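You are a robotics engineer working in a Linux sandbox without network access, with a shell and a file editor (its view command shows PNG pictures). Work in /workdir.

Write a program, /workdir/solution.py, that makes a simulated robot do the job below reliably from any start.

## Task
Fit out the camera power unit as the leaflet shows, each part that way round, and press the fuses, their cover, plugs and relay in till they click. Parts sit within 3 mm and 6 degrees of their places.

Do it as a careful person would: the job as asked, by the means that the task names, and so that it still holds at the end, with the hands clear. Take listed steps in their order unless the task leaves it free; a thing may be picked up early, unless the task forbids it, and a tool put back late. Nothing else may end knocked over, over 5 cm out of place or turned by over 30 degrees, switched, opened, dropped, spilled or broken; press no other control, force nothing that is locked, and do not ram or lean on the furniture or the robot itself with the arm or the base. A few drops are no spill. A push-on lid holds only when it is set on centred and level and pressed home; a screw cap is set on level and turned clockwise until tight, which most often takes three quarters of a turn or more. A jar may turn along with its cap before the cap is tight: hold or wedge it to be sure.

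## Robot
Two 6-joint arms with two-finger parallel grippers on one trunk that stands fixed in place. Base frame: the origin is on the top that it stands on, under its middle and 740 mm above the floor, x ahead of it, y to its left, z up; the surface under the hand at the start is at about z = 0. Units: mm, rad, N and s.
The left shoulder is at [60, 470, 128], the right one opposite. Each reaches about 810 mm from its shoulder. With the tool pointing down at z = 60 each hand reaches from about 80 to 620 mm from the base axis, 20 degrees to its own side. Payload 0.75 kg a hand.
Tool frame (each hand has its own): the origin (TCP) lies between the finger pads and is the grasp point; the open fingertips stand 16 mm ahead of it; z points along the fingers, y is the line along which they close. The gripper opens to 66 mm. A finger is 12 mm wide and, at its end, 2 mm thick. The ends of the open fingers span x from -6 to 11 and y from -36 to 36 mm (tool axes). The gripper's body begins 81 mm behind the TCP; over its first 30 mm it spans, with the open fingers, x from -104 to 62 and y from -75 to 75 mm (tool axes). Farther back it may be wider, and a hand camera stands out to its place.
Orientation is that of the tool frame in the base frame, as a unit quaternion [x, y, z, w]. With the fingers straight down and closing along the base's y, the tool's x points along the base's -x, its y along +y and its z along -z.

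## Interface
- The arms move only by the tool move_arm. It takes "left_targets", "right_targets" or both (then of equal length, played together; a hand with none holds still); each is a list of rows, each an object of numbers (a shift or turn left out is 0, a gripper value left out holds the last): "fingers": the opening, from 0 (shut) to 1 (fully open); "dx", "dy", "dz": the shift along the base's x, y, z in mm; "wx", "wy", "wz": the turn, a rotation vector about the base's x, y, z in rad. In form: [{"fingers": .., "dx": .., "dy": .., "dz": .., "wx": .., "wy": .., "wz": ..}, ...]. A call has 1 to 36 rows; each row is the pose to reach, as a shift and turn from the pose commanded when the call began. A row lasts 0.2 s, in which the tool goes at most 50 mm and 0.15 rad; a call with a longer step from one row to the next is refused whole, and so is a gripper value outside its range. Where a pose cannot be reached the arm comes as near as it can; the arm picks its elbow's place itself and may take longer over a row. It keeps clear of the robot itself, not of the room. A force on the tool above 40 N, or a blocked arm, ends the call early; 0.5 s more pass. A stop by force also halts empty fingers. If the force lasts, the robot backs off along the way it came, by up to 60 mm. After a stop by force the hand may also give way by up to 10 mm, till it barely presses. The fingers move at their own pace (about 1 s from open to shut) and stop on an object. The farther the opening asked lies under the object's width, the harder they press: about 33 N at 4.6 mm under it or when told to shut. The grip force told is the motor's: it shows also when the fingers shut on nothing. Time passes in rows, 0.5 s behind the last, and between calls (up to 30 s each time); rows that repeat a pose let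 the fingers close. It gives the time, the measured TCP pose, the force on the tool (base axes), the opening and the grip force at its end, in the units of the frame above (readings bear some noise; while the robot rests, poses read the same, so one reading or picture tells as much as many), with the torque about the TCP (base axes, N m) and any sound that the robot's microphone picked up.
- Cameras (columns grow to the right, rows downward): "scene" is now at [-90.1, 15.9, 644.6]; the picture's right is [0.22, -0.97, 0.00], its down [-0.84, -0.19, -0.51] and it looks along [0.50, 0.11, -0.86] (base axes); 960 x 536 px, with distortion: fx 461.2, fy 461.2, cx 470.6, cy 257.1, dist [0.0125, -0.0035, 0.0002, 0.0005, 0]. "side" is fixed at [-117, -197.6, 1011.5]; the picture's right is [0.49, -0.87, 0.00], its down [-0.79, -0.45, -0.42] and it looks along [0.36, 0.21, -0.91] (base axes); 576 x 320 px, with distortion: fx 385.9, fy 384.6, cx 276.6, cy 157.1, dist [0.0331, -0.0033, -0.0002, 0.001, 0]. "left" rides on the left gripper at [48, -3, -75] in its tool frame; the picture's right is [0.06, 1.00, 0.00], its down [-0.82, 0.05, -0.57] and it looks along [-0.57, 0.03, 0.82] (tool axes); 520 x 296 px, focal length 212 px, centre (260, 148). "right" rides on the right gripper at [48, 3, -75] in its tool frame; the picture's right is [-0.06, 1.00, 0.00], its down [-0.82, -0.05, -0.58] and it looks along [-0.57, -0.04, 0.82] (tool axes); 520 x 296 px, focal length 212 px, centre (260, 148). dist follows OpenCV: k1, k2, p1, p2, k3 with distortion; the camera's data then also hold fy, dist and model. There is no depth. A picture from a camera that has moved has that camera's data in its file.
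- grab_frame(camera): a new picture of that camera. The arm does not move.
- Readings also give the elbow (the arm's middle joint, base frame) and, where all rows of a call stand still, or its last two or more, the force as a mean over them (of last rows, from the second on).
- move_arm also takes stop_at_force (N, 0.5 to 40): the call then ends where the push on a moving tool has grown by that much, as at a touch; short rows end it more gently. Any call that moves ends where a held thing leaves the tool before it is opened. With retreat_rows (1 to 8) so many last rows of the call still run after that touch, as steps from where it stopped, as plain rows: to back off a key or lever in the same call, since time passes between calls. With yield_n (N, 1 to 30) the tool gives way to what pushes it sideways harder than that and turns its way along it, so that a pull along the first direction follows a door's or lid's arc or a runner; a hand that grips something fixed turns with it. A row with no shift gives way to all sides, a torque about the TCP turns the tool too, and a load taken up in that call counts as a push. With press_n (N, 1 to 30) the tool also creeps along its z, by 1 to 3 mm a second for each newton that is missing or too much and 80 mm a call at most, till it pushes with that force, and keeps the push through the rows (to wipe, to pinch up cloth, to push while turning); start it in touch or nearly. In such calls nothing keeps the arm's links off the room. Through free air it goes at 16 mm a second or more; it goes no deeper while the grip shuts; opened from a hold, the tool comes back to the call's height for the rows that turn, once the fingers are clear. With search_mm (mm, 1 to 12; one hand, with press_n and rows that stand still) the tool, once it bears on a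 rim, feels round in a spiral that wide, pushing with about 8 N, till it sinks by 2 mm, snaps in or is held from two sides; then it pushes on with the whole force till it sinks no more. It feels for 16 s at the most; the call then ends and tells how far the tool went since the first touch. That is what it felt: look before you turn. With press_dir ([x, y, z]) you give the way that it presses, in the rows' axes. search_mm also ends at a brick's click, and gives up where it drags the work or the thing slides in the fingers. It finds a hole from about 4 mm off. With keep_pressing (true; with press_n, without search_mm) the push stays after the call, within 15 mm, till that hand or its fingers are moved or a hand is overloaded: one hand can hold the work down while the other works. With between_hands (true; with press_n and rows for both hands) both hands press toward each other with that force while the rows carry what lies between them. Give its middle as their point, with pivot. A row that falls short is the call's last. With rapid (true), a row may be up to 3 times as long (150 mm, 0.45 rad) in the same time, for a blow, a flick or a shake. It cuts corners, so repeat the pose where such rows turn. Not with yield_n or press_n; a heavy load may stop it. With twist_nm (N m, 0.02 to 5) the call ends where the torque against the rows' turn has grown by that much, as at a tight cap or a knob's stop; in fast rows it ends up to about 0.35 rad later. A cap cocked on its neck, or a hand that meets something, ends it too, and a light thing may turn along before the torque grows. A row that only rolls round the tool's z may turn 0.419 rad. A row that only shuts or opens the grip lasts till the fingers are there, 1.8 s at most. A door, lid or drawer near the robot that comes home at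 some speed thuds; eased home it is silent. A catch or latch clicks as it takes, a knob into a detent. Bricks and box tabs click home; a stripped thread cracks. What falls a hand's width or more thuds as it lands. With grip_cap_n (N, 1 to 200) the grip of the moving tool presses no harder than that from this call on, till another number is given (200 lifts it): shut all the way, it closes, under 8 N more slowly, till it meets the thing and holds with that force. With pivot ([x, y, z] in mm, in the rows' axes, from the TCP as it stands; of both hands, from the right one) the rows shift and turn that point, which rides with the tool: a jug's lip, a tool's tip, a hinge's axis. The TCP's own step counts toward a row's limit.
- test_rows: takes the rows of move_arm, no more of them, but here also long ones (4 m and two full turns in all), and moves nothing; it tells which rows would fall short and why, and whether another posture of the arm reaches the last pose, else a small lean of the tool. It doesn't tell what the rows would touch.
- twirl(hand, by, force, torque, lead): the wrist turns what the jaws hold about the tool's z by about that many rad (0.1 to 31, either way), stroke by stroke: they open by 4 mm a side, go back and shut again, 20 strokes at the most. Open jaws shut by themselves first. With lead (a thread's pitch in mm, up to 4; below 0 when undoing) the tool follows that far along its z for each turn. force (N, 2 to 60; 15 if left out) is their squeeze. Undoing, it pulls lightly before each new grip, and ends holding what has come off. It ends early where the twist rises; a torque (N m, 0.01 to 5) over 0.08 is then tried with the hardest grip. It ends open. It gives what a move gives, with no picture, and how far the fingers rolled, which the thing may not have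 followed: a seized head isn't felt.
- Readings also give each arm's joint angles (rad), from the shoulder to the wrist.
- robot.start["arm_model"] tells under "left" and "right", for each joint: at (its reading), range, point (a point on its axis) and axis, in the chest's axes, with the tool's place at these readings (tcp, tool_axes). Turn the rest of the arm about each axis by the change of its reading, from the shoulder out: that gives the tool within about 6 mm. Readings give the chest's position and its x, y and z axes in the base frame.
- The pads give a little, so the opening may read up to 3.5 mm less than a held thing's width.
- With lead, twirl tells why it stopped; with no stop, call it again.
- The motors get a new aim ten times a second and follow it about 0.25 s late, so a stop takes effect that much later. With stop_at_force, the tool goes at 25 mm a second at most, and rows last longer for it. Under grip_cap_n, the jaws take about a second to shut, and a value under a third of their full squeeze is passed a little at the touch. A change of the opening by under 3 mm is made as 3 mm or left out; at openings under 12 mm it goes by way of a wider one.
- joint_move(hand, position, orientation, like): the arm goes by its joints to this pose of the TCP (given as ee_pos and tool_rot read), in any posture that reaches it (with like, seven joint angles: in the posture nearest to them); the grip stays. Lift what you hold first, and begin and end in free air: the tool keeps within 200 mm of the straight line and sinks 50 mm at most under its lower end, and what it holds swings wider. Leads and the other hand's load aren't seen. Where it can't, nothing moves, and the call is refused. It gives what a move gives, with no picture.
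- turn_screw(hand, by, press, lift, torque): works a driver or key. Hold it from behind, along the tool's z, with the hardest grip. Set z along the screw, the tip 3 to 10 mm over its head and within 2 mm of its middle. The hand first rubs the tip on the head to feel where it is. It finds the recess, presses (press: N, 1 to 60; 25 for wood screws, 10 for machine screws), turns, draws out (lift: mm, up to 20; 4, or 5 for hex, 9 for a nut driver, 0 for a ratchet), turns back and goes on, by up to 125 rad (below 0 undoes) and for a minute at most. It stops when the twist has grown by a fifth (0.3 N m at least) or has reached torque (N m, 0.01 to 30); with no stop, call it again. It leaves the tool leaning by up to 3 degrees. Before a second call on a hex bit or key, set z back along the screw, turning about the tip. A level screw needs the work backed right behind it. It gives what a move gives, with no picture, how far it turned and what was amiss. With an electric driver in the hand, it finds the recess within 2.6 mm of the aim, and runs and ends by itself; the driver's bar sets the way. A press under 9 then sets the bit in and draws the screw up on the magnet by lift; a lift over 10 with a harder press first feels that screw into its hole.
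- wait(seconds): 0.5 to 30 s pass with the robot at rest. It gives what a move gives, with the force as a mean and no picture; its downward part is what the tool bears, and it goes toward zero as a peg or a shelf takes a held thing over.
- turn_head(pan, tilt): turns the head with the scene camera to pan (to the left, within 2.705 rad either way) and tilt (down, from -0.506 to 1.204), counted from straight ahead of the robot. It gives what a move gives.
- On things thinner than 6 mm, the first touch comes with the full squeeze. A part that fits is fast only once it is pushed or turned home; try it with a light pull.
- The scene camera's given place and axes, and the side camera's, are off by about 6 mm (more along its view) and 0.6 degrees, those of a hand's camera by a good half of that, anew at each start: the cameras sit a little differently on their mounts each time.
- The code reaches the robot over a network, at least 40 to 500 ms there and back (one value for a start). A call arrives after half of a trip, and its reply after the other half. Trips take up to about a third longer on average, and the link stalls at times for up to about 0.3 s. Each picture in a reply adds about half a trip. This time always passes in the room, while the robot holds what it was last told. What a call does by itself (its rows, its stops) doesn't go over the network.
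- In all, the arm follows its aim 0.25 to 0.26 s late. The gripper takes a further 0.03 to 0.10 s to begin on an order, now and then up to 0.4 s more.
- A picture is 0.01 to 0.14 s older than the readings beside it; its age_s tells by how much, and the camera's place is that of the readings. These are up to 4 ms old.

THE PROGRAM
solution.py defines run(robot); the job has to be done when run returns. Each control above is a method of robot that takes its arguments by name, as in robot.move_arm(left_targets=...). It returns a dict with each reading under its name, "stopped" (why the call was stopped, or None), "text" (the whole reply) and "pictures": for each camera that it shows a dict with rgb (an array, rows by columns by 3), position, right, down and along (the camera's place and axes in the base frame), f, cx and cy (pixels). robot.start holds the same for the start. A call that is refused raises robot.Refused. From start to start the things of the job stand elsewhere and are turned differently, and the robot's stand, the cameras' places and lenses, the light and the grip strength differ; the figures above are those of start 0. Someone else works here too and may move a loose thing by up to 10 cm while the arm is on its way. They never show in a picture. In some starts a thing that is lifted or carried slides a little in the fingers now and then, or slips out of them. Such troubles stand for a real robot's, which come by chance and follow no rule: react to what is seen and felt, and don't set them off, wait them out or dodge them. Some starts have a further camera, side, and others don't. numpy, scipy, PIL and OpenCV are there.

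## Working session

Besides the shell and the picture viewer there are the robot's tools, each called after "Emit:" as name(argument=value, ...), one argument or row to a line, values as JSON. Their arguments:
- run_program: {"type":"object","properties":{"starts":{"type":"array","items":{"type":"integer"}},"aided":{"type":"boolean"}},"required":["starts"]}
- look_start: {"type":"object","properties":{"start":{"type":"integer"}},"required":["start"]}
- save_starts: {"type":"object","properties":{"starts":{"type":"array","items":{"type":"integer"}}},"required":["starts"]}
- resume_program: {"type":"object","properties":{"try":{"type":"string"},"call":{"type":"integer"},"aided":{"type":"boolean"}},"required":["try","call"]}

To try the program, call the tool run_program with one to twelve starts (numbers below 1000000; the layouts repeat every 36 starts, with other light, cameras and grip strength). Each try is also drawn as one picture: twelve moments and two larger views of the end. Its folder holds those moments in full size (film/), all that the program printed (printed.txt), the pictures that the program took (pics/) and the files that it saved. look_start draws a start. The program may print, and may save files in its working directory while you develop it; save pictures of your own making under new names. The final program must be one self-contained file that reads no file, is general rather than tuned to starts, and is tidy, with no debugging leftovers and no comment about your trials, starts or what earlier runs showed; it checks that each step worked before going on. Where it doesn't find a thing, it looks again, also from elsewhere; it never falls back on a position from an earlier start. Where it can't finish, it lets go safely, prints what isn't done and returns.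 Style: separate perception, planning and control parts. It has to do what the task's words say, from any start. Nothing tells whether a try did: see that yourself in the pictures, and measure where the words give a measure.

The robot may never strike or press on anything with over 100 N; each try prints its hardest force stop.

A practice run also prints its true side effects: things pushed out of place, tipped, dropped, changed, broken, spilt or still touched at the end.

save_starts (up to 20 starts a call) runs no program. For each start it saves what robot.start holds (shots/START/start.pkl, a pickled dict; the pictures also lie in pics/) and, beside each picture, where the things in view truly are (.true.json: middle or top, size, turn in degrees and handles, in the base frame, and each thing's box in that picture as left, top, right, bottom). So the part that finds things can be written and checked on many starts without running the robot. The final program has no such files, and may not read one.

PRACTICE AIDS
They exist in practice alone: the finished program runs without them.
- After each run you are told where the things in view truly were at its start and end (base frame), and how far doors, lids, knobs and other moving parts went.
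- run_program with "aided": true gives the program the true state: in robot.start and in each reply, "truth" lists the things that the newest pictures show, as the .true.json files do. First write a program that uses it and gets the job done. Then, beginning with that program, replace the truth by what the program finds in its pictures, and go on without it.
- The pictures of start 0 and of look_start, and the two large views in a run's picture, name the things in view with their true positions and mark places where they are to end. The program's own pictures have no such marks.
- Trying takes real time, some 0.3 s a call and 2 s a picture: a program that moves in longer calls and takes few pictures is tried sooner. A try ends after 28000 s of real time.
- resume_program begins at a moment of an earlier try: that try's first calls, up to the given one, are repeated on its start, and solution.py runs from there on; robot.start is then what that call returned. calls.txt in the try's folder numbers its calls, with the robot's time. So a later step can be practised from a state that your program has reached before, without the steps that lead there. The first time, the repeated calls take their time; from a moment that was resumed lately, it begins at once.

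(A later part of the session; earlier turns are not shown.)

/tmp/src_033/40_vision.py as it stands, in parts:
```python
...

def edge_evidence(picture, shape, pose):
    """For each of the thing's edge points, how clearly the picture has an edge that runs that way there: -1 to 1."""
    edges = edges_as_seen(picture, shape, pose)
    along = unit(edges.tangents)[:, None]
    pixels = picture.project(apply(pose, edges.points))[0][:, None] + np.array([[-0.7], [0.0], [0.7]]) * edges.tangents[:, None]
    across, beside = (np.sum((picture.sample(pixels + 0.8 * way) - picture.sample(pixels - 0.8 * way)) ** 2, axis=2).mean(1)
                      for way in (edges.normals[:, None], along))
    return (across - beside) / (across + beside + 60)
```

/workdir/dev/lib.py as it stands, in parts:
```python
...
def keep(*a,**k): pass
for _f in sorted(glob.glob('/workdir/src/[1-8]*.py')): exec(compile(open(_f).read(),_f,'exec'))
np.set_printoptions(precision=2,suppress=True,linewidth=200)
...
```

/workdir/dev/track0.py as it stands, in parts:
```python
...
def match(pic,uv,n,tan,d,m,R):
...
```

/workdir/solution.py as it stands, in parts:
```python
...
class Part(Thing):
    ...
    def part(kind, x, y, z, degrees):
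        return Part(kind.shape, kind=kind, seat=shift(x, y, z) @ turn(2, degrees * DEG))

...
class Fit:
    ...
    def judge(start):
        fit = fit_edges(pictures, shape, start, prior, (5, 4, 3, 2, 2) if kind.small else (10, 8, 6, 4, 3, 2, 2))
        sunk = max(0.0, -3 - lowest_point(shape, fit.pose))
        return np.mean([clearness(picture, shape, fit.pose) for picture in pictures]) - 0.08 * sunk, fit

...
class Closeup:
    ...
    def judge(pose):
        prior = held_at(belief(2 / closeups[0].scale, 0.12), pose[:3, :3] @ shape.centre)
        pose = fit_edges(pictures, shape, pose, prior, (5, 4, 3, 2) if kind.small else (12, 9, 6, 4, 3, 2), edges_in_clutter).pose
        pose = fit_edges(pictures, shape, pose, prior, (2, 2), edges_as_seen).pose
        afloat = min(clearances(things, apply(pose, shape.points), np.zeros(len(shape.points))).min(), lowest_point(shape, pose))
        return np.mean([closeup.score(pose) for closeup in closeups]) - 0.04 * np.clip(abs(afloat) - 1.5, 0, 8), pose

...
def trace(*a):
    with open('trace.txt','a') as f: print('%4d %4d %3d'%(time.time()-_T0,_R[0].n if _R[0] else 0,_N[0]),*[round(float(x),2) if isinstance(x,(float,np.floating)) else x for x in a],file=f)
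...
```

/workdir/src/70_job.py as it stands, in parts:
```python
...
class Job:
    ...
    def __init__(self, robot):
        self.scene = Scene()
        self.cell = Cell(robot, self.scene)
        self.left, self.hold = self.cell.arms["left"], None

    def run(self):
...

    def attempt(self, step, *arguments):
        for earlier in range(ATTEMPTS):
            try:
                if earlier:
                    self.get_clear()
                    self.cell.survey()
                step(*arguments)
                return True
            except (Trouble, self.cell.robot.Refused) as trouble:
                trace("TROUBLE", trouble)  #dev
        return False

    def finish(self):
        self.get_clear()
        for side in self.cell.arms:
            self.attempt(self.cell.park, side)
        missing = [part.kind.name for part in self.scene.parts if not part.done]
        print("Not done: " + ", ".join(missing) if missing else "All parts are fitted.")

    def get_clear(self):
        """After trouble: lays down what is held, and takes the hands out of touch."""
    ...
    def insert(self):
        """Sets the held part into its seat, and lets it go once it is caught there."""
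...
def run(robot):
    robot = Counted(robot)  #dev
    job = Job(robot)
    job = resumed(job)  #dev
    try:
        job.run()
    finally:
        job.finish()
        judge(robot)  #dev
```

```bash
cd /workdir; cat src/45_fallen.py src/46_survey.py src/48_scene.py
```

```text
def draw_all(picture, things, pixels):
    """The depths and colours that several things on the table would give these pixels."""
    depth = picture.pose[2, 3] / np.maximum(-picture.rays(pixels)[:, 2], 1e-3)
    colours = np.tile(OPPONENT @ TABLE, (len(pixels), 1))
    for thing in things:
        own_depth, own_colours = picture.render(thing.shape, thing.pose, pixels)
        nearer = own_depth < depth
        depth[nearer], colours[nearer] = own_depth[nearer], own_colours[nearer]
    return depth, colours


def edge_maps(colours, ways):
    """For each of so many ways across an edge, how clearly each pixel has such an edge: -1 to 1."""
    slopes = np.stack([cv2.Sobel(colours, cv2.CV_32F, *order, scale=0.2) for order in ((1, 0), (0, 1))], -1)
    across = np.array([cv2.GaussianBlur(np.sum((slopes @ (np.cos(angle), np.sin(angle))) ** 2, 2), (0, 0), 0.6)
                       for angle in np.arange(ways) * np.pi / ways])
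    beside = np.roll(across, ways // 2, 0)
    return ((across - beside) / (across + beside + 60)).astype("f4")


def colour_odds(tone, colours):
    """How well tones suit colours, with some room for the light and for anything else."""
    wanted = tones(colours)
    strength = np.linalg.norm(wanted[..., 1:], axis=-1)
    along = np.sum(tone[..., 1:] * unit(wanted[..., 1:] + 1e-6), -1)
    misses = ((tone[..., 0] - wanted[..., 0]) / 0.45) ** 2 + ((along - 0.85 * strength) / (0.3 * strength + 0.1)) ** 2
    misses += (np.sum(tone[..., 1:] ** 2, -1) - along ** 2) / (0.12 * strength + 0.1) ** 2
    return np.exp(-0.5 * misses) + 0.15


def widened(image):
    return cv2.dilate(image, np.ones((3, 3)))


class Closeup:
    """A picture round a place, as maps of what speaks for a part's edges and colours and isn't due to the known things."""

    WAYS, SIZE = 12, 36

    def __init__(self, picture, shape, point, reach, things):
        self.shape, self.point, self.scale = shape, point, self.SIZE / np.linalg.norm(shape.size)
        self.slide = int(1.5 * reach * self.scale)
        pixel, depth = picture.project(point)
        self.view = view = picture.crop(pixel, int(0.75 * self.SIZE) + self.slide, self.scale * depth / picture.focal)
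        depth, drawn = draw_all(view, things, np.indices(view.hidden.shape)[::-1].reshape(2, -1).T)
        self.depth = depth.reshape(view.hidden.shape)
        drawn = cv2.GaussianBlur(drawn.reshape(view.colours.shape).astype("f4"), (0, 0), 0.8)
        tone = tones(view.colours)
        tone[..., 0] -= np.median((tone - tones(drawn))[..., 0])
        in_view = cv2.dilate(view.hidden.astype("u1"), np.ones((5, 5))) == 0
        edges = edge_maps(view.colours, self.WAYS) * in_view
        edges -= 0.7 * np.clip(np.minimum([widened(way) for way in edge_maps(drawn, self.WAYS)], edges), 0, 1)
        self.palette = np.unique(np.vstack([shape.colours * (1 - shape.shade * share) for share in (0, 0.5, 1)]), axis=0)
        odds = np.array([colour_odds(tone, colour) for colour in self.palette]) / widened(colour_odds(tone, drawn))
        colours = (np.log(odds) * in_view / 2).astype("f4")
        wide = np.array([cv2.GaussianBlur(widened(way), (0, 0), 0.8) for way in edges])
        self.maps, self.rough_maps = np.concatenate([edges, colours]), np.concatenate([wide - wide.mean(), colours])

    def marks(self, pose):
        """The part at this pose as points of its edges and its faces: their maps, pixels, weights and depths."""
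        view, shape = self.view, self.shape
        points = apply(pose, shape.points)
        pixels, depth = view.project(points)
        tangents = view.project(points + shape.tangents @ pose[:3, :3].T)[0] - pixels
        normals, low, high = 0.4 * unit(tangents[:, ::-1] * [1, -1]), pixels.min(0), pixels.max(0)
        sides, side_colours = map(np.array, zip(*(view.render(shape, pose, pixels + gap) for gap in (normals, -normals))))
        shown = (sides.max(0) > depth - 0.5 - 2 / self.scale) & (sides.min(0) > depth - 4 / self.scale)
        shown &= (np.linalg.norm(side_colours[0] - side_colours[1], axis=1) > 9) | np.isinf(sides).any(0)
        ways = np.round(heading(normals[shown].T) / np.pi * self.WAYS).astype(int) % self.WAYS
        inside = np.mgrid[low[0] + 1:high[0]:2.0, low[1] + 1:high[1]:2.0].reshape(2, -1).T
        inner_depth, colours = view.render(shape, pose, inside)
        met = np.isfinite(inner_depth)
        shades = np.linalg.norm(colours[met, None] - self.palette, axis=2).argmin(1)
        weights = np.r_[np.linalg.norm(tangents[shown], axis=1) / (2 * self.SIZE), np.full(met.sum(), 10 / self.SIZE ** 2)]
        return (np.r_[ways, self.WAYS + shades], np.vstack([pixels[shown], inside[met]]), weights.astype("f4"),
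                np.r_[depth[shown], inner_depth[met]])

    def slides(self, shifts):
        """Which of the slides over the picture each shift of the part gives."""
        slides = self.view.project(self.point + shifts)[0] - self.view.project(self.point)[0]
        return np.clip(np.round(slides).astype(int) + self.slide, 0, 2 * self.slide) @ (1, 2 * self.slide + 1)

    def rough_scores(self, pose):
        """The score of the part at about this pose, for each slide over the picture."""
        maps, pixels, weights, _ = self.marks(pose)
        windows = np.lib.stride_tricks.sliding_window_view(self.rough_maps, (2 * self.slide + 1,) * 2, (1, 2))
        corners = np.clip(np.round(pixels).astype(int) - self.slide, 0, windows.shape[1] - 1)
        return weights @ windows[maps, corners[:, 1], corners[:, 0]].reshape(len(maps), -1)

    def score(self, pose):
        maps, pixels, weights, depth = self.marks(pose)
        size = len(self.depth)
        pixels = np.clip(pixels, 0, size - 1)
        shown = depth < self.depth[tuple(np.round(pixels).astype(int).T[::-1])] + 3
        return float(weights * shown @ self.view.sample(pixels + maps[:, None] * (0, size), self.maps.reshape(-1, size)))


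def tumbles(kind):
    """Turns, some 20 degrees apart, in which a part may have come to lie."""
    heights, rounds = np.linspace(-0.99, 0.99, 100), 2.4 * np.arange(100)
    ups = np.vstack([np.eye(3), -np.eye(3), np.c_[(np.sqrt(1 - heights ** 2) * [np.cos(rounds), np.sin(rounds)]).T, heights]])
    ups = ups[np.mod(heading(ups.T) + 0.01, 2 * np.pi) < 2 * np.pi / kind.ways_round]
    return [turn(2, yaw * DEG) @ laid(kind.shape, up) for up in ups for yaw in range(0, 360, 20)]


def recognise_fallen(pictures, part, things):
    """Finds a part that lies any way up, or leans, among known things; gives its pose or None."""
    kind, shape, point = part.kind, part.shape, part.centre
    reach = 13 + 0.15 * np.linalg.norm(shape.size)
    closeups = [Closeup(picture, shape, point, reach, things) for picture in pictures]
    steps = np.arange(-reach, reach, 1.2 / closeups[0].scale)
    shifts = np.stack(np.meshgrid(steps, steps, steps), -1).reshape(-1, 3)
    shifts = shifts[(np.linalg.norm(shifts, axis=1) < 1.25 * reach) & (shifts[:, 2] > 1 - point[2])]
    slides, guesses = [closeup.slides(shifts) for closeup in closeups], []
    for pose in tumbles(kind):
        pose = shift(*(point - apply(pose, shape.centre))) @ pose
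        scores = sum(closeup.rough_scores(pose)[chosen] for closeup, chosen in zip(closeups, slides))
        guesses.append((scores.max(), shift(*shifts[scores.argmax()]) @ pose))

    def judge(pose):
        prior = held_at(belief(2 / closeups[0].scale, 0.12), pose[:3, :3] @ shape.centre)
        pose = fit_edges(pictures, shape, pose, prior, (5, 4, 3, 2) if kind.small else (12, 9, 6, 4, 3, 2), edges_in_clutter).pose
        pose = fit_edges(pictures, shape, pose, prior, (2, 2), edges_as_seen).pose
        afloat = min(clearances(things, apply(pose, shape.points), np.zeros(len(shape.points))).min(), lowest_point(shape, pose))
        return np.mean([closeup.score(pose) for closeup in closeups]) - 0.04 * np.clip(abs(afloat) - 1.5, 0, 8), pose

    options = [judge(pose) for _, pose in sorted(guesses, key=lambda guess: -guess[0])[:16]]
    score, pose = max(options, key=lambda option: option[0])
    options = [(score, pose)] + [judge(pose @ half_turn(shape, axis)) for axis in range(3)]
    score, pose = max(options, key=lambda option: option[0] + sum(likeness(picture, shape, option[1]) for picture in pictures) * (not kind.thin))
    tint = np.mean([colour_match(picture, kind, pose) for picture in pictures])
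    trace("fallen", kind.name, "score", score, "tint", tint, apply(pose, shape.centre), pose[2, :3], "was", point)  #dev
    LAST[:] = score, pose  #dev
    return pose if score > (0.25 if kind.small else 0.18) and tint > 0.1 else None
LAST = []  #dev


CELL = 2.0
GROUND = np.stack(np.meshgrid(np.arange(-70, 760, CELL), np.arange(-640, 800, CELL), 3.0, indexing="ij"), -1)[:, :, 0]
INSIDE = (np.indices((5, 5, 5)).reshape(3, -1).T + 0.7) / 5.4


def blurred(image, millimetres):
    image = np.asarray(image, "f4")
    if millimetres < 16:
        return cv2.GaussianBlur(image, (0, 0), millimetres / CELL)
    small = cv2.resize(image, None, fx=0.25, fy=0.25, interpolation=cv2.INTER_AREA)
    return cv2.resize(cv2.GaussianBlur(small, (0, 0), millimetres / CELL / 4), image.shape[1::-1])


def grown(mask, millimetres):
    """A mask widened, or with a negative width narrowed."""
    disc = cv2.getStructuringElement(cv2.MORPH_ELLIPSE, (2 * round(abs(millimetres) / CELL) + 1,) * 2)
    return (cv2.dilate if millimetres > 0 else cv2.erode)(mask.astype("u1"), disc) > 0


def patches(mask, least_area):
    """The connected pieces of a mask, the largest first."""
    _, labels, stats, _ = cv2.connectedComponentsWithStats(mask.astype("u1"))
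    areas = stats[1:, cv2.CC_STAT_AREA] * CELL ** 2
    return [labels == label + 1 for label in np.argsort(-areas) if areas[label] >= least_area]


def hull(mask):
    return cv2.fillConvexPoly(np.zeros(mask.shape, "u1"), cv2.convexHull(cv2.findNonZero(mask.astype("u1"))), 1) > 0


def tones(colours):
    """Colours as the logarithm of brightness and two chromas that don't change with the light."""
    bright = np.maximum(colours[..., :1], 0) + 3
    return np.concatenate([np.log(bright), colours[..., 1:] / bright], -1)


class Overview:
    """A picture spread out over the table, each cell with its tone relative to the bare table round it."""

    def __init__(self, picture):
        self.picture, self.pixels = picture, picture.project(GROUND)[0]
        self.seen = picture.shows(GROUND, 10)
        tone = tones(blurred(picture.sample(self.pixels), 1.2))
        smooth = blurred(tone, 2.0)
        near = self.seen & (abs(GROUND[..., 0] - 250) < 250) & (abs(GROUND[..., 1]) < 420)
        grey = near & (np.linalg.norm(smooth[..., 1:], axis=2) < 0.25)
        table = np.median(smooth[grey], axis=0) if grey.any() else np.zeros(3)
        grain = blurred(abs(tone[..., 0] - blurred(tone[..., 0], 4.0)), 3.0)
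        even = self.seen & (grain < 0.012 + 2.5 * np.median(grain[grey if grey.any() else ...]))
        for step in range(6):
            self.bare = (even if step else even & near) & np.all(abs(smooth - table) < (0.25, 0.06, 0.06), axis=2)
            self.bare = grown(grown(self.bare, -4), 4)
            weight = self.bare[..., None]
            table = np.dstack([(blurred(smooth[..., i] * self.bare, width) + 1e-3 * np.broadcast_to(table, tone.shape)[..., i])
                               / (blurred(weight, width) + 1e-3) for i, width in enumerate((30, 120, 120))])
        self.tone = tone - table

    def covered(self, things, margin=3):
        """The cells that these things stand on or hide."""
        return self.picture.sample(self.pixels, self.picture.mask_of(things, margin).astype("f4")) > 0.5

    def filled(self, shape, pose):
        """The share of a thing's place where something other than the bare table shows."""
        points = apply(pose, shape.low[0] + (shape.high[0] - shape.low[0]) * INSIDE)
        cells = (self.picture.point_at(self.picture.project(points)[0], GROUND[0, 0, 2]) - GROUND[0, 0])[:, 1::-1] / CELL
        return self.picture.sample(cells, (self.seen & ~self.bare).astype("f4")).mean()

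    def coloured(self, colour, spread=0.22):
        """How much each cell has of a colour, about 1 at the most; a grey goes by darkness alone."""
        wanted = tones(OPPONENT @ colour)
        strength, chroma = np.linalg.norm(wanted[1:]), np.linalg.norm(self.tone[..., 1:], axis=2)
        dark = np.clip(-self.tone[..., 0] / 0.7, 0, 1) * self.seen
        if strength < 0.1:
            return dark ** 2 * (chroma < 0.12)
        off = np.arccos(np.clip(self.tone[..., 1:] @ wanted[1:] / (strength * chroma + 1e-6), -1, 1))
        amount = np.exp(-0.5 * (off / spread) ** 2) * np.minimum(chroma / strength, strength / (chroma + 1e-6)) * self.seen
        return amount if strength > 0.4 else amount * np.minimum(2 * dark, 1)

    def seeds(self, kind, allowed, count):
        """The places that stand out most by the colour of a kind of part, long stripes aside."""
        size = kind.shape.high[kind.marker] - kind.shape.low[kind.marker]
        amount, length = blurred(self.coloured(kind.colour), 2.0), int((1.3 * size.max() + 25) / CELL)
        amount -= np.maximum(*(cv2.morphologyEx(amount, cv2.MORPH_OPEN, np.ones(line)) for line in ((1, length), (length, 1))))
        score = blurred(amount * allowed, np.median(size) / 3.5)
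        cells = np.argwhere((score > 0.025) & (score >= cv2.dilate(score, np.ones((int(0.6 * size.max() / CELL) * 2 + 1,) * 2))))
        cells = sorted(map(tuple, cells), key=lambda cell: -score[cell])[:count]
        return [self.picture.point_at(self.pixels[cell], size.min() / 2 if kind.small else kind.shape.centre[2]) for cell in cells]


def colour_match(picture, kind, pose):
    """How well the colour of what lies at this pose suits the kind, from 0 to 1."""
    low, high = kind.shape.low[kind.marker], kind.shape.high[kind.marker]
    pixels = picture.project(apply(pose, low + (high - low) * INSIDE))[0]
    drawn = picture.render(kind.shape, pose, pixels)[1]
    wanted = tones(OPPONENT @ kind.colour)[1:]
    own = np.linalg.norm(tones(drawn)[:, 1:] - wanted, axis=1) < 0.15
    if not own.any():
        return 0.3
    seen, strength = np.median(tones(picture.sample(pixels[own]))[:, 1:], axis=0), np.linalg.norm(wanted)
    along = seen @ unit(wanted)
    misses = (along - 0.7 * strength) / (0.25 * strength + 0.08), np.linalg.norm(seen - along * unit(wanted)) / (0.2 * along + 0.06)
    return float(np.exp(-0.5 * np.sum(np.square(misses))))


def spot_part(overview, kind, seed, every_way):
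    """The score and pose of a part of this kind that has its marker about at the seed."""
    marker = (kind.shape.low[kind.marker] + kind.shape.high[kind.marker]) / 2
    poses = [shift(*(seed - apply(pose, marker))[:2]) @ pose for pose in resting_poses(kind, 20 if kind.small else 8, every_way)]
    for reach in (7,) if kind.small else (45, 15):
        matches = match_looks(overview.picture, kind.shape, poses, reach)
        score, pose = max(((score * overview.filled(kind.shape, pose) ** 0.5, pose) for score, pose in matches),
                          key=lambda match: match[0])
        poses = [moved(pose, [0, 0, 0, 0, 0, yaw * DEG]) for yaw in range(-9, 10, 3)]
    return score * colour_match(overview.picture, kind, pose) ** 0.4, pose


def misses_at(missed, kind, place):
    """How often a closer look has missed this kind of part at this place; each miss is given as (kind, point)."""
    return sum(other is kind and np.linalg.norm((place - point)[:2]) < 18 for other, point in missed)


def find_parts(overview, parts, allowed, missed, least):
    """A pose for as many of the parts as show. The big ones go first, as they bear patches in the small ones' colours."""
    found = {}
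    for small in (False, True):
        options = []
        for kind in dict.fromkeys(part.kind for part in parts if part.kind.small == small):
            alike = [part for part in parts if part.kind is kind]
            for seed in overview.seeds(kind, allowed, 3 + len(alike)):
                score, pose = spot_part(overview, kind, seed, any(part.tumbled for part in alike))
                thing = Thing(kind.shape, pose)
                options.append((score - 0.25 * misses_at(missed, kind, thing.centre), kind, thing))
        for score, kind, thing in sorted(options, key=lambda option: -option[0]):
            part = next((part for part in parts if part.kind is kind and part not in found), None)
            apart = [other.shape.distances(apply(inverse(other.pose), [thing.centre]))[0] > 4 for other in found.values()]
            if part is not None and score > least and all(apart):
                found[part] = thing
                thing.score = score  #dev
        allowed = allowed & ~overview.covered(found.values(), 2)
    trace("  spotted", *["%s %d (%d %d)" % (p.kind.name[:4], 100 * t.score, *t.centre[:2]) for p, t in found.items()])  #dev
    return {part: thing.pose for part, thing in found.items()}


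LEVEL = belief([8, 8, 0.05], [1e-4, 1e-4, 0.1])


def find_flat(picture, shape, places, degrees, reach):
    """The pose of a thing that stands level near one of the places, or None."""
    options = [option for place in places for option in
               match_looks(picture, shape, [shift(*place[:2]) @ turn(2, yaw * DEG) for yaw in degrees], reach)]
    score, pose = max(options, key=lambda option: option[0], default=(0.0, None))
    return fit_edges([picture], shape, pose, LEVEL, (5, 4, 3, 2, 2)).pose if score > 0.45 else None


def find_chassis(overview):
    boards = patches(grown(overview.coloured(BOARD_GREEN, 0.3) > 0.3, 4), 6000)
    return find_flat(overview.picture, CHASSIS, [GROUND[board].mean(0) for board in boards[:2]], range(0, 360, 6), 75)


def camera_step(picture, seen, true):
    """How far a fixed camera is off its given place, from a picture that shows the chassis at `seen`."""
    prior = held_at(belief(6, 0.008), picture.pose[:3, 3] - true[:3, 3])
    return true @ inverse(fit_edges([picture], CHASSIS, seen, prior, (3, 2, 2, 2), anchor=true).pose)


def find_boards(overview):
    """The fuse stand, if it is in sight, and the other wooden boards with what they carry."""
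    wood = grown(grown(overview.coloured(WOOD, 0.16) > 0.5, -2), 2) & (GROUND[..., 0] < 520) & (GROUND[..., 1] < 400)
    boards = [hull(grown(grown(board, -10), 10)) for board in patches(grown(grown(wood, 16), -16), 6000)]
    stand = find_flat(overview.picture, STAND, [GROUND[board].mean(0) for board in boards], range(-12, 13, 4), 25)
    things = [] if stand is None else [Thing(STAND, stand, 2.0)]
    for board in boards:
        middle, size, degrees = cv2.minAreaRect(overview.picture.point_at(overview.pixels[board], 8.0)[:, :2].astype("f4"))
        if stand is None or np.linalg.norm(middle - stand[:2, 3]) > 70:
            shape = Shape(box(0, 0, *size, 0, 8, WOOD) + box(0, 0, size[0] - 22, size[1] - 22, 8, 32, WOOD))
            things.append(Thing(shape, shift(*middle) @ turn(2, degrees * DEG), 2.0))
    return things


def find_leaflet(picture):
    pose = shift(520, 130)
    for reach, width, span in ((220, 70, 0), (30, 130, 9), (10, 200, 3)):
        poses = [pose @ turn(2, yaw * DEG) @ LEAFLET_LEAN for yaw in np.unique(np.linspace(-span, span, 7))]
        score, leaning = max(match_looks(picture, LEAFLET, poses, reach, width), key=lambda match: match[0])
        pose = leaning @ inverse(LEAFLET_LEAN)
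    return [Thing(LEAFLET, leaning, 6.0)] if score > 0.4 else []


def find_wall(overview, doubt):
    """The wall on the left, where the grey top ends in a warm colour; unseen, it is taken to be right by the arm's foot."""
    rows = abs(GROUND[:, 0, 0] - 400) < 200
    warm = (np.median(overview.tone[rows, :, 2], axis=0) > 0.08) & (GROUND[0, :, 1] > 480)
    return Thing(Shape(box(300, 50, 1500, 100, 0, 900, WOOD)), shift(0, GROUND[0, warm.argmax(), 1] if warm.any() else 575), doubt)


def find_clutter(overview, known, wall):
    """All else on the table, in strips: what reaches to the far rim stands tall and leans away, the rest lies low."""
    arms = (GROUND[..., 0] < 170) & (abs(GROUND[..., 1]) > 470)
    unknown = overview.seen & ~overview.covered(known, 5) & ~arms & (GROUND[..., 1] < wall.pose[1, 3] - 25)
    other = grown(grown(unknown & ~overview.bare, -7), 7)
    vivid = unknown & (np.linalg.norm(overview.tone[..., 1:], axis=2) > 0.35) & ~grown(other, 6)
    things = [Thing(Shape(box(*GROUND[patch].mean(0)[:2], 22, 22, 0, 10, BLACK)), np.eye(4), 2.0) for patch in patches(vivid, 80)]
    for patch in patches(grown(grown(other, 14), -14), 900):
        boxes, tall = [], patch[-5].any()
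        for column in range(0, patch.shape[1], 10):
            near, far = (pick(GROUND[patch[:, column:column + 10].any(1), 0, 0], default=None) for pick in (min, max))
            if near is not None:
                y = GROUND[0, column, 1] + 4.5 * CELL
                boxes += box((near + far) / 2, y, far - near + CELL, 10 * CELL, 0, 90 if tall else 55, BLACK)
                boxes += box(near + 120, y, 120, 10 * CELL, 90, 270, BLACK) * bool(tall)
        things.append(Thing(Shape(boxes, 50), np.eye(4), 4.0))
    return things


def ground_under(point, things):
    """The point on the table or on one of the things straight under this one."""
    above = np.r_[point[:2], 300.0]
    falls = [thing.shape.cast(apply(inverse(thing.pose), above), -thing.pose[2:3, :3])[0][0] for thing in things]
    return above - [0, 0, min(falls + [above[2]])]


def find_arrivals(overview, tones_before, shape, things):
    """The middles of things of about this size that have come to lie on the table or on the known things."""
    picture, (least, middle, most) = overview.picture, np.sort(shape.size)
    after, before = (np.linalg.norm(blurred(tone, 2.0), axis=2) for tone in (overview.tone, tones_before))
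    changed = (np.linalg.norm(blurred(overview.tone - tones_before, 2.0), axis=2) > 0.22) & (after > 0.1 + 0.2 * before) & overview.seen
    places = []
    for patch in patches(grown(grown(changed, 4 + most / 8), -4 - most / 8), 0.12 * middle * most):
        pixels = overview.pixels[patch]
        if len(pixels) * CELL ** 2 < 4 * middle * most + 600:
            heights = picture.pose[2, 3] + picture.rays(pixels)[:, 2] * draw_all(picture, things, pixels)[0]
            height = max(np.median(heights) + (least + middle) / 4, np.percentile(heights, 80) + least / 4)
            places.append(picture.point_at((pixels.min(0) + pixels.max(0)) / 2, height))
    return places


class Scene:
    """What is known of the table."""

    def __init__(self):
        self.parts, self.chassis, self.fixtures = parts_in_order(), Thing(CHASSIS), fixtures()
        self.cover = next(part for part in self.parts if part.kind.name == "fuse cover")
        self.scenery, self.clutter, self.missed = [], [], []
        self.camera_step, self.anchored = np.eye(4), False
        self.picture = self.last_overview = self.wall = None

    def things(self, skip=()):
        everything = self.fixtures + [self.chassis] + self.scenery + self.parts + self.clutter
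        return [thing for thing in everything if thing.pose is not None and thing not in skip]

    def seated(self):
        return [part for part in self.parts if part.seated]

    def within_reach(self):
        """The seated parts, but for the fuses once their cover is on."""
        return [part for part in self.seated() if not (self.cover.seated and part.kind.thin)]

    def stand(self):
        return [thing for thing in self.scenery if thing.shape is STAND]

    def backdrop(self, part):
        """The things that a part may lie on or against, and whose looks are known."""
        others = [other for other in self.parts if other is not part and other.pose is not None and (other.seated or not other.tumbled)]
        return [self.chassis] + self.stand() + others

    def place_chassis(self, pose):
        for part in self.seated():
            part.pose = pose @ inverse(self.chassis.pose) @ part.pose
        self.chassis.pose = pose

    def anchor(self, chassis):
        """Sets the head's camera right by the chassis' true pose, and reads its last picture again."""
        self.camera_step, self.anchored = camera_step(self.picture, self.chassis.pose, chassis), True
        self.chassis.pose = chassis
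        self.update(self.picture)

    def overview(self, picture):
        """The picture spread over the table, without the robot's post and feet but with vivid things in front of them."""
        chroma = np.linalg.norm(picture.colours[..., 1:], axis=2)
        vivid = cv2.dilate((chroma > 25 + 0.4 * picture.colours[..., 0]).astype("u1"), np.ones((5, 5))) > 0
        hidden = picture.hidden | (picture.mask_of(self.fixtures) & ~vivid)
        return Overview(Picture(picture.colours, picture.focal, picture.centre, picture.pose, hidden))

    def open_cells(self, overview, skip=()):
        """The cells where a loose part may show."""
        known = [thing for thing in self.things(skip) if thing not in self.fixtures + self.clutter + self.stand()]
        return ~overview.covered(known, 1) & (GROUND[..., 1] > -430) & (GROUND[..., 0] < 640)

    def update(self, picture):
        """Takes in a picture from the head."""
        picture.pose = self.camera_step @ picture.pose
        self.picture = picture
        self.last_overview = overview = self.overview(picture)
        keep("survey", picture)  #dev
        self._follow_chassis(overview)
        self.wall = find_wall(overview, 8.0 if self.anchored else 25.0)
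        self.scenery = find_boards(overview) + find_leaflet(picture) + [self.wall]
        loose = [part for part in self.parts if not part.seated]
        found = find_parts(overview, loose, self.open_cells(overview, loose), self.missed, 0.3)
        for part in loose:
            part.pose, part.doubt = found.get(part), 2.0
        for part in loose:
            if part.last_seen is None:
                part.table_before = overview.tone
            elif part.tumbled:
                self._follow_fall(part)
        self.note_clutter()

    def _follow_fall(self, part):
        """Takes a part that got away to lie where something new shows near its last known place, or else right there."""
        def way_to(place):
            return np.linalg.norm((place - part.last_seen)[:2])

        places = find_arrivals(self.last_overview, part.table_before, part.shape, self.backdrop(part))
        places = [place for place in sorted(places, key=way_to) if way_to(place) < 170
                  and all(np.linalg.norm(place - other.centre) > 9 for other in self.seated())]
        if part.pose is None:
            places.append(ground_under(part.last_seen, self.backdrop(part)) + [0, 0, part.shape.size.min() / 2])
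        place = next((place for place in places if not misses_at(self.missed, part.kind, place)), None)
        trace("  arrivals", *places, "last seen", part.last_seen)  #dev
        if place is not None:
            for other in self.parts:
                if not other.seated and other.pose is not None and np.linalg.norm((other.centre - place)[:2]) < 12:
                    other.pose = part.pose if other.kind is part.kind else None
            part.pose = shift(*(place - part.shape.centre))

    def note_clutter(self):
        self.clutter = find_clutter(self.last_overview, self.things(self.clutter), self.wall)

    def seek(self, part, picture):
        """Looks for a part in a picture from the hand."""
        overview = self.overview(picture)
        allowed = self.open_cells(overview, [self.chassis])
        part.pose = find_parts(overview, [part], allowed, self.missed, 0.5 if part.kind.small else 0.42).get(part)

    def _follow_chassis(self, overview):
        if self.chassis.pose is not None:
            fit = fit_edges([overview.picture.without(self.seated())], CHASSIS, self.chassis.pose, LEVEL, (3, 2, 2))
            trace("  chassis from the head", fit.share, fit.count, step_between(self.chassis.pose, fit.pose) * D)  #dev
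            if fit.share > 0.6:
                return self.place_chassis(fit.pose)
        found = find_chassis(overview)
        if found is not None:
            self.place_chassis(found)

    def sight_chassis(self, picture):
        """Measures the chassis in a picture from the hand; False if it doesn't show where it was thought to be."""
        picture = picture.without([part for part in self.parts if part.pose is not None])
        fit = fit_edges([picture], CHASSIS, self.chassis.pose, belief(4, 0.01), (6, 4, 3, 2, 2))
        if fit.share < 0.6:
            fit = fit_edges([picture], CHASSIS, slide_edges(picture, CHASSIS, self.chassis.pose, 30), belief(6, 0.03), (8, 6, 4, 3, 2, 2))
        trace("    chassis", fit.share, fit.count, step_between(self.chassis.pose, fit.pose) * D)  #dev
        if fit.share >= 0.6:
            self.place_chassis(fit.pose)
        return fit.share >= 0.6

    def sight_neighbours(self, pictures, part):
        """Measures the stand and the chassis anew where the part lies close to them."""
        others = [other for other in self.parts if other.pose is not None]
        for thing in self.stand() + [self.chassis]:
            if thing.shape.distances(apply(inverse(thing.pose), [part.centre]))[0] < part.shape.size.max() / 2 + 30:
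                fit = fit_edges([picture.without(others) for picture in pictures], thing.shape, thing.pose, belief(3, 0.01),
                                (7, 5, 3, 2, 2))
                trace("    neighbour", fit.share, fit.count, step_between(thing.pose, fit.pose) * D)  #dev
                if fit.share > 0.6 and thing is self.chassis:
                    self.place_chassis(fit.pose)
                elif fit.share > 0.6:
                    thing.pose, thing.doubt = fit.pose, 0.0
```

```bash
cd /workdir; ls shots | tr '\n' ' '; ls shots/5 shots/5/pics; python3 - <<'E'
import sys
sys.path.insert(0,'dev'); from ed import sub
sub('70_job.py','''            except (Trouble, self.cell.robot.Refused) as trouble:
                trace("TROUBLE", trouble)  #dev
        return False
''','''            except Exception as trouble:
                self.trouble = trouble
                trace("TROUBLE", trouble if isinstance(trouble, Trouble) else "CRASH " + __import__("traceback").format_exc())  #dev
        return False
''')
sub('70_job.py','''        self.left, self.hold = self.cell.arms["left"], None
''','''        self.left, self.hold, self.trouble = self.cell.arms["left"], None, None
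''')
sub('70_job.py','''        self.get_clear()
        for side in self.cell.arms:
            self.attempt(self.cell.park, side)
        missing = [part.kind.name for part in self.scene.parts if not part.done]
        print("Not done: " + ", ".join(missing) if missing else "All parts are fitted.")
''','''        missing = ", ".join(part.kind.name for part in self.scene.parts if not part.done)
        print(f"Not done: {missing}. The last trouble: {self.trouble}." if missing else "All parts are fitted.")
        self.attempt(self.get_clear)
        for side in self.cell.arms:
            self.attempt(self.cell.park, side)
''')
sub('70_job.py','''    try:
        job.run()
    finally:
        job.finish()
        judge(robot)  #dev
''','''    job.run()
    job.finish()
    judge(robot)  #dev
''')
sub('70_job.py','''    def attempt(self, step, *arguments):
''','''    def attempt(self, step, *arguments):
        """Takes a step till it works. Whatever goes wrong, the hands are first freed and the table is looked at anew."""
''')
sub('40_vision.py','''


def edge_evidence''','''

def edge_evidence''')
E
python3 build.py final; awk '{ if (length($0)>130) print FILENAME": "FNR": "length($0) }' solution.py | wc -l; awk '{ if (length($0)>120) n++ } END {print n}' solution.py; python3 - <<'E'
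import re
t=open('/workdir/solution.py').read()
print([t[:m.start()].count('\n')+1 for m in re.finditer(r'\n\n\n\n',t)])
L=t.split('\n')
for i,l in enumerate(L):
    if re.match(r'(def |class |@)',l) and i>2 and not L[i-1].startswith('@') and not (L[i-1]=='' and L[i-2]=='') and not L[i-2].startswith('# ='): print('blank',i+1,l)
    if l and not l[0].isspace() and not re.match(r'(def |class |@|#)',l) and i>2 and L[i-1]=='' and L[i-2].startswith(' ') : print('after',i+1,l[:60])
    if l.startswith('# ===') and not L[i-1].startswith('#') and not (L[i-1]=='' and L[i-2]==''): print('head',i+1)
E
```

```text
0 1 10 11 12 13 14 15 16 17 18 19 2 20 21 22 23 24 25 26 27 28 29 3 30 31 32 33 34 35 4 5 6 7 8 9 shots/5:
pics
start.pkl

shots/5/pics:
000_left.json
000_left.png
000_left.true.json
000_right.json
000_right.png
000_right.true.json
000_scene.json
000_scene.png
000_scene.true.json
000_side.json
000_side.png
000_side.true.json
2571 lines
18
82
[790]
after 192 TABLE, WHITE, STEEL, BLACK = (185, 185, 185), (235, 235, 232
head 437
after 698 FINGER_OUTLINE = np.array([[-18.0, 4.6, -30.0], [-1.4, -0.05
```

```bash
cd /workdir; sed -i '1s/^/\n/' src/30_shapes.py src/40_vision.py src/42_hand.py; python3 - <<'E'
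import re
for f in ['42_hand.py','44_parts.py']:
    t=open('/workdir/src/'+f).read(); print(repr(t[:12]),repr(t[-30:]))
t=open('/workdir/src/42_hand.py').read().rstrip()+'\n'; open('/workdir/src/42_hand.py','w').write(t)
E
python3 build.py final; awk '{ if (length($0)>130) print FNR": "$0 }' solution.py; cat dev/lib.py | head -40
```

```text
'\n\nFINGER_OUT' '0.65 * len(shots)) else None\n\n'
'\n\ndef restin' ' > still[0] + 0.18 else still\n'
2573 lines
338:     boxes = box(0, 0, 97, 43, 0, 52, BLACK) + box(0, -21.5, 80, 0.2, 10, 42, WHITE) + box(0, 0, 97.1, 43.1, 43.8, 44.6, (15, 15, 15))
433:                  + box(0, 0, 56, 56, 60, 110, BLACK) + box(-18, 0, 76, 44, 110, 200, BLACK) + box(-55, 0, 90, 44, 200, 340, BLACK))
824:     seen, drawn = (np.tanh((image - cv2.GaussianBlur(image, (0, 0), 3.5))[mask] / 14).ravel() for image in (view.colours, drawing))
867:     rivals = [other for other, rival in options if min(np.linalg.norm(step_between(pose, rival.pose)[3:]) for pose in alike) > 0.5]
1053:     score, pose = max(options, key=lambda option: option[0] + sum(likeness(picture, shape, option[1]) for picture in pictures) * (not kind.thin))
1144:         return [self.picture.point_at(self.pixels[cell], size.min() / 2 if kind.small else kind.shape.centre[2]) for cell in cells]
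1158:     misses = (along - 0.7 * strength) / (0.25 * strength + 0.08), np.linalg.norm(seen - along * unit(wanted)) / (0.2 * along + 0.06)
1248:     return Thing(Shape(box(300, 50, 1500, 100, 0, 900, WOOD)), shift(0, GROUND[0, warm.argmax(), 1] if warm.any() else 575), doubt)
1281:     changed = (np.linalg.norm(blurred(overview.tone - tones_before, 2.0), axis=2) > 0.22) & (after > 0.1 + 0.2 * before) & overview.seen
1318:         others = [other for other in self.parts if other is not part and other.pose is not None and (other.seated or not other.tumbled)]
1403:             fit = fit_edges([picture], CHASSIS, slide_edges(picture, CHASSIS, self.chassis.pose, 30), belief(6, 0.03), (8, 6, 4, 3, 2, 2))
1480:     return 3 * max(0, 0.7 - q[4]) + 2 * max(0, 1.0 - q[2]) + 2 * max(0, q[2] - 2.6) + 2 * np.maximum(0, abs(q[[0, 5]]) - (2.1, 2.7)).sum()
1517:             own.append(min((np.minimum(upper_arm, foot) - balls[:, 3]).min(), post, *(120 * abs(q - bump).max() - 8 for bump in self.bumps)))
1770:         failures = sum(np.linalg.norm(step_between(tool, pose @ grip.pose) * [1, 1, 1, 60, 60, 60]) < 12 for tool in self.part.failed_picks)
1786:             seat = best_seat(self.planners["left"], self.part, self.chassis, grip.pose, grip.width) if self.fits(grip, up) else None
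1888:     return min((shift(z=part.shape.size[2]) @ lengthwise @ turn(2, yaw) @ DOWN @ shift(*-TIP) for yaw in (0, np.pi)), key=cost), gap
2126:                    for farther, tilts, margin, cost in ((0, (-10, 0, 15), 14, 0), (35, (-10, 0, 15), 14, 0), (70, (-25, 0, 25, 45), 8, 2.5))
2507:         trusted = self.hear(part) or (clearness(picture, shape, part.pose) > 0.7 if part.kind.small else marks_show(picture, shape, part.pose))
import glob,pickle,sys,os,time,json
sys.path.insert(0,'/workdir/dev'); sys.path.insert(0,'/workdir')
from mont import mont
import numpy as np; VERBOSE=[True]; D=np.array([1,1,1,57,57,57])
def trace(*a):
    if VERBOSE[0]: print(*a)
def keep(*a,**k): pass
for _f in sorted(glob.glob('/workdir/src/[1-8]*.py')): exec(compile(open(_f).read(),_f,'exec'))
np.set_printoptions(precision=2,suppress=True,linewidth=200)
def rgb(p): return np.clip(p.colours@np.linalg.inv(OPPONENT).T,0,255).astype('u1')[:,:,::-1]
def draw(p,items,s=2,mask=False,im=None):
    im=cv2.resize(rgb(p) if im is None else im,None,fx=s,fy=s,interpolation=cv2.INTER_CUBIC)
    if mask:
        c=cv2.findContours(cv2.resize(p.hidden.astype('u1'),None,fx=s,fy=s),cv2.RETR_LIST,cv2.CHAIN_APPROX_SIMPLE)[0]; cv2.drawContours(im,c,-1,(0,255,255),1)
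    for sh,T in items:
        e=edges_as_seen(p,sh,T); uv=p.project(apply(T,e.points))[0]
        for a,b in zip(uv-e.tangents*.6,uv+e.tangents*.6): cv2.line(im,tuple(np.int32(((a+.5)*s-.5)*16)),tuple(np.int32(((b+.5)*s-.5)*16)),(255,0,255),1,cv2.LINE_AA,4)
    return im
def trace_text(r): pass
def shapes():
    d={p.kind.name:p.shape for p in parts_in_order()}; d.update(chassis=CHASSIS,stand=STAND); return d
def load(f):
    d=pickle.load(open(f,'rb')); c=d['colours'].astype('f4')
    d['p']=Picture(c,d['focal'],d['centre'],d['pose'],np.unpackbits(d['hidden'])[:c.shape[0]*c.shape[1]].reshape(c.shape[:2])>0); return d
def zoomed(p,point,span,items=(),half=150,gain=1.0):
    px,depth=p.project(point); z=2*half/(span*p.focal/depth)
    v=Picture(p.colours,p.focal,p.centre,p.pose).crop(px,half,z); v.colours=v.colours*gain; a=rgb(v).copy()
    for sh,T in items:
        e=edges_as_seen(p,sh,T)
        for u in v.project(apply(T,e.points))[0]: cv2.circle(a,tuple(np.int32(np.clip(u,-99,999)*16)),14,(255,0,255),-1,cv2.LINE_AA,4)
    return a[::-1,::-1].copy()
def rectify(p,T,xr,yr,h,s=6,axes=(0,1,2),step=10):
    X,Y=np.meshgrid(np.arange(xr[0],xr[1],1/s),np.arange(yr[1],yr[0],-1/s)); P=np.zeros(X.shape+(3,)); P[...,axes[0]]=X; P[...,axes[1]]=Y; P[...,axes[2]]=h
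    a=rgb(Picture(p.sample(p.project(apply(T,P))[0]),1,0,None)).copy()
    if step:
        for x in range(int(np.ceil(xr[0]/step))*step,int(xr[1]),step): cv2.line(a,(int((x-xr[0])*s),0),(int((x-xr[0])*s),8),(255,0,255),1); cv2.putText(a,str(x),(int((x-xr[0])*s)-8,a.shape[0]-3),0,.35,(255,0,255))
        for y in range(int(np.ceil(yr[0]/step))*step,int(yr[1]),step): cv2.line(a,(0,int((yr[1]-y)*s)),(8,int((yr[1]-y)*s)),(255,0,255),1); cv2.putText(a,str(y),(10,int((yr[1]-y)*s)+4),0,.35,(255,0,255))
    return a
```

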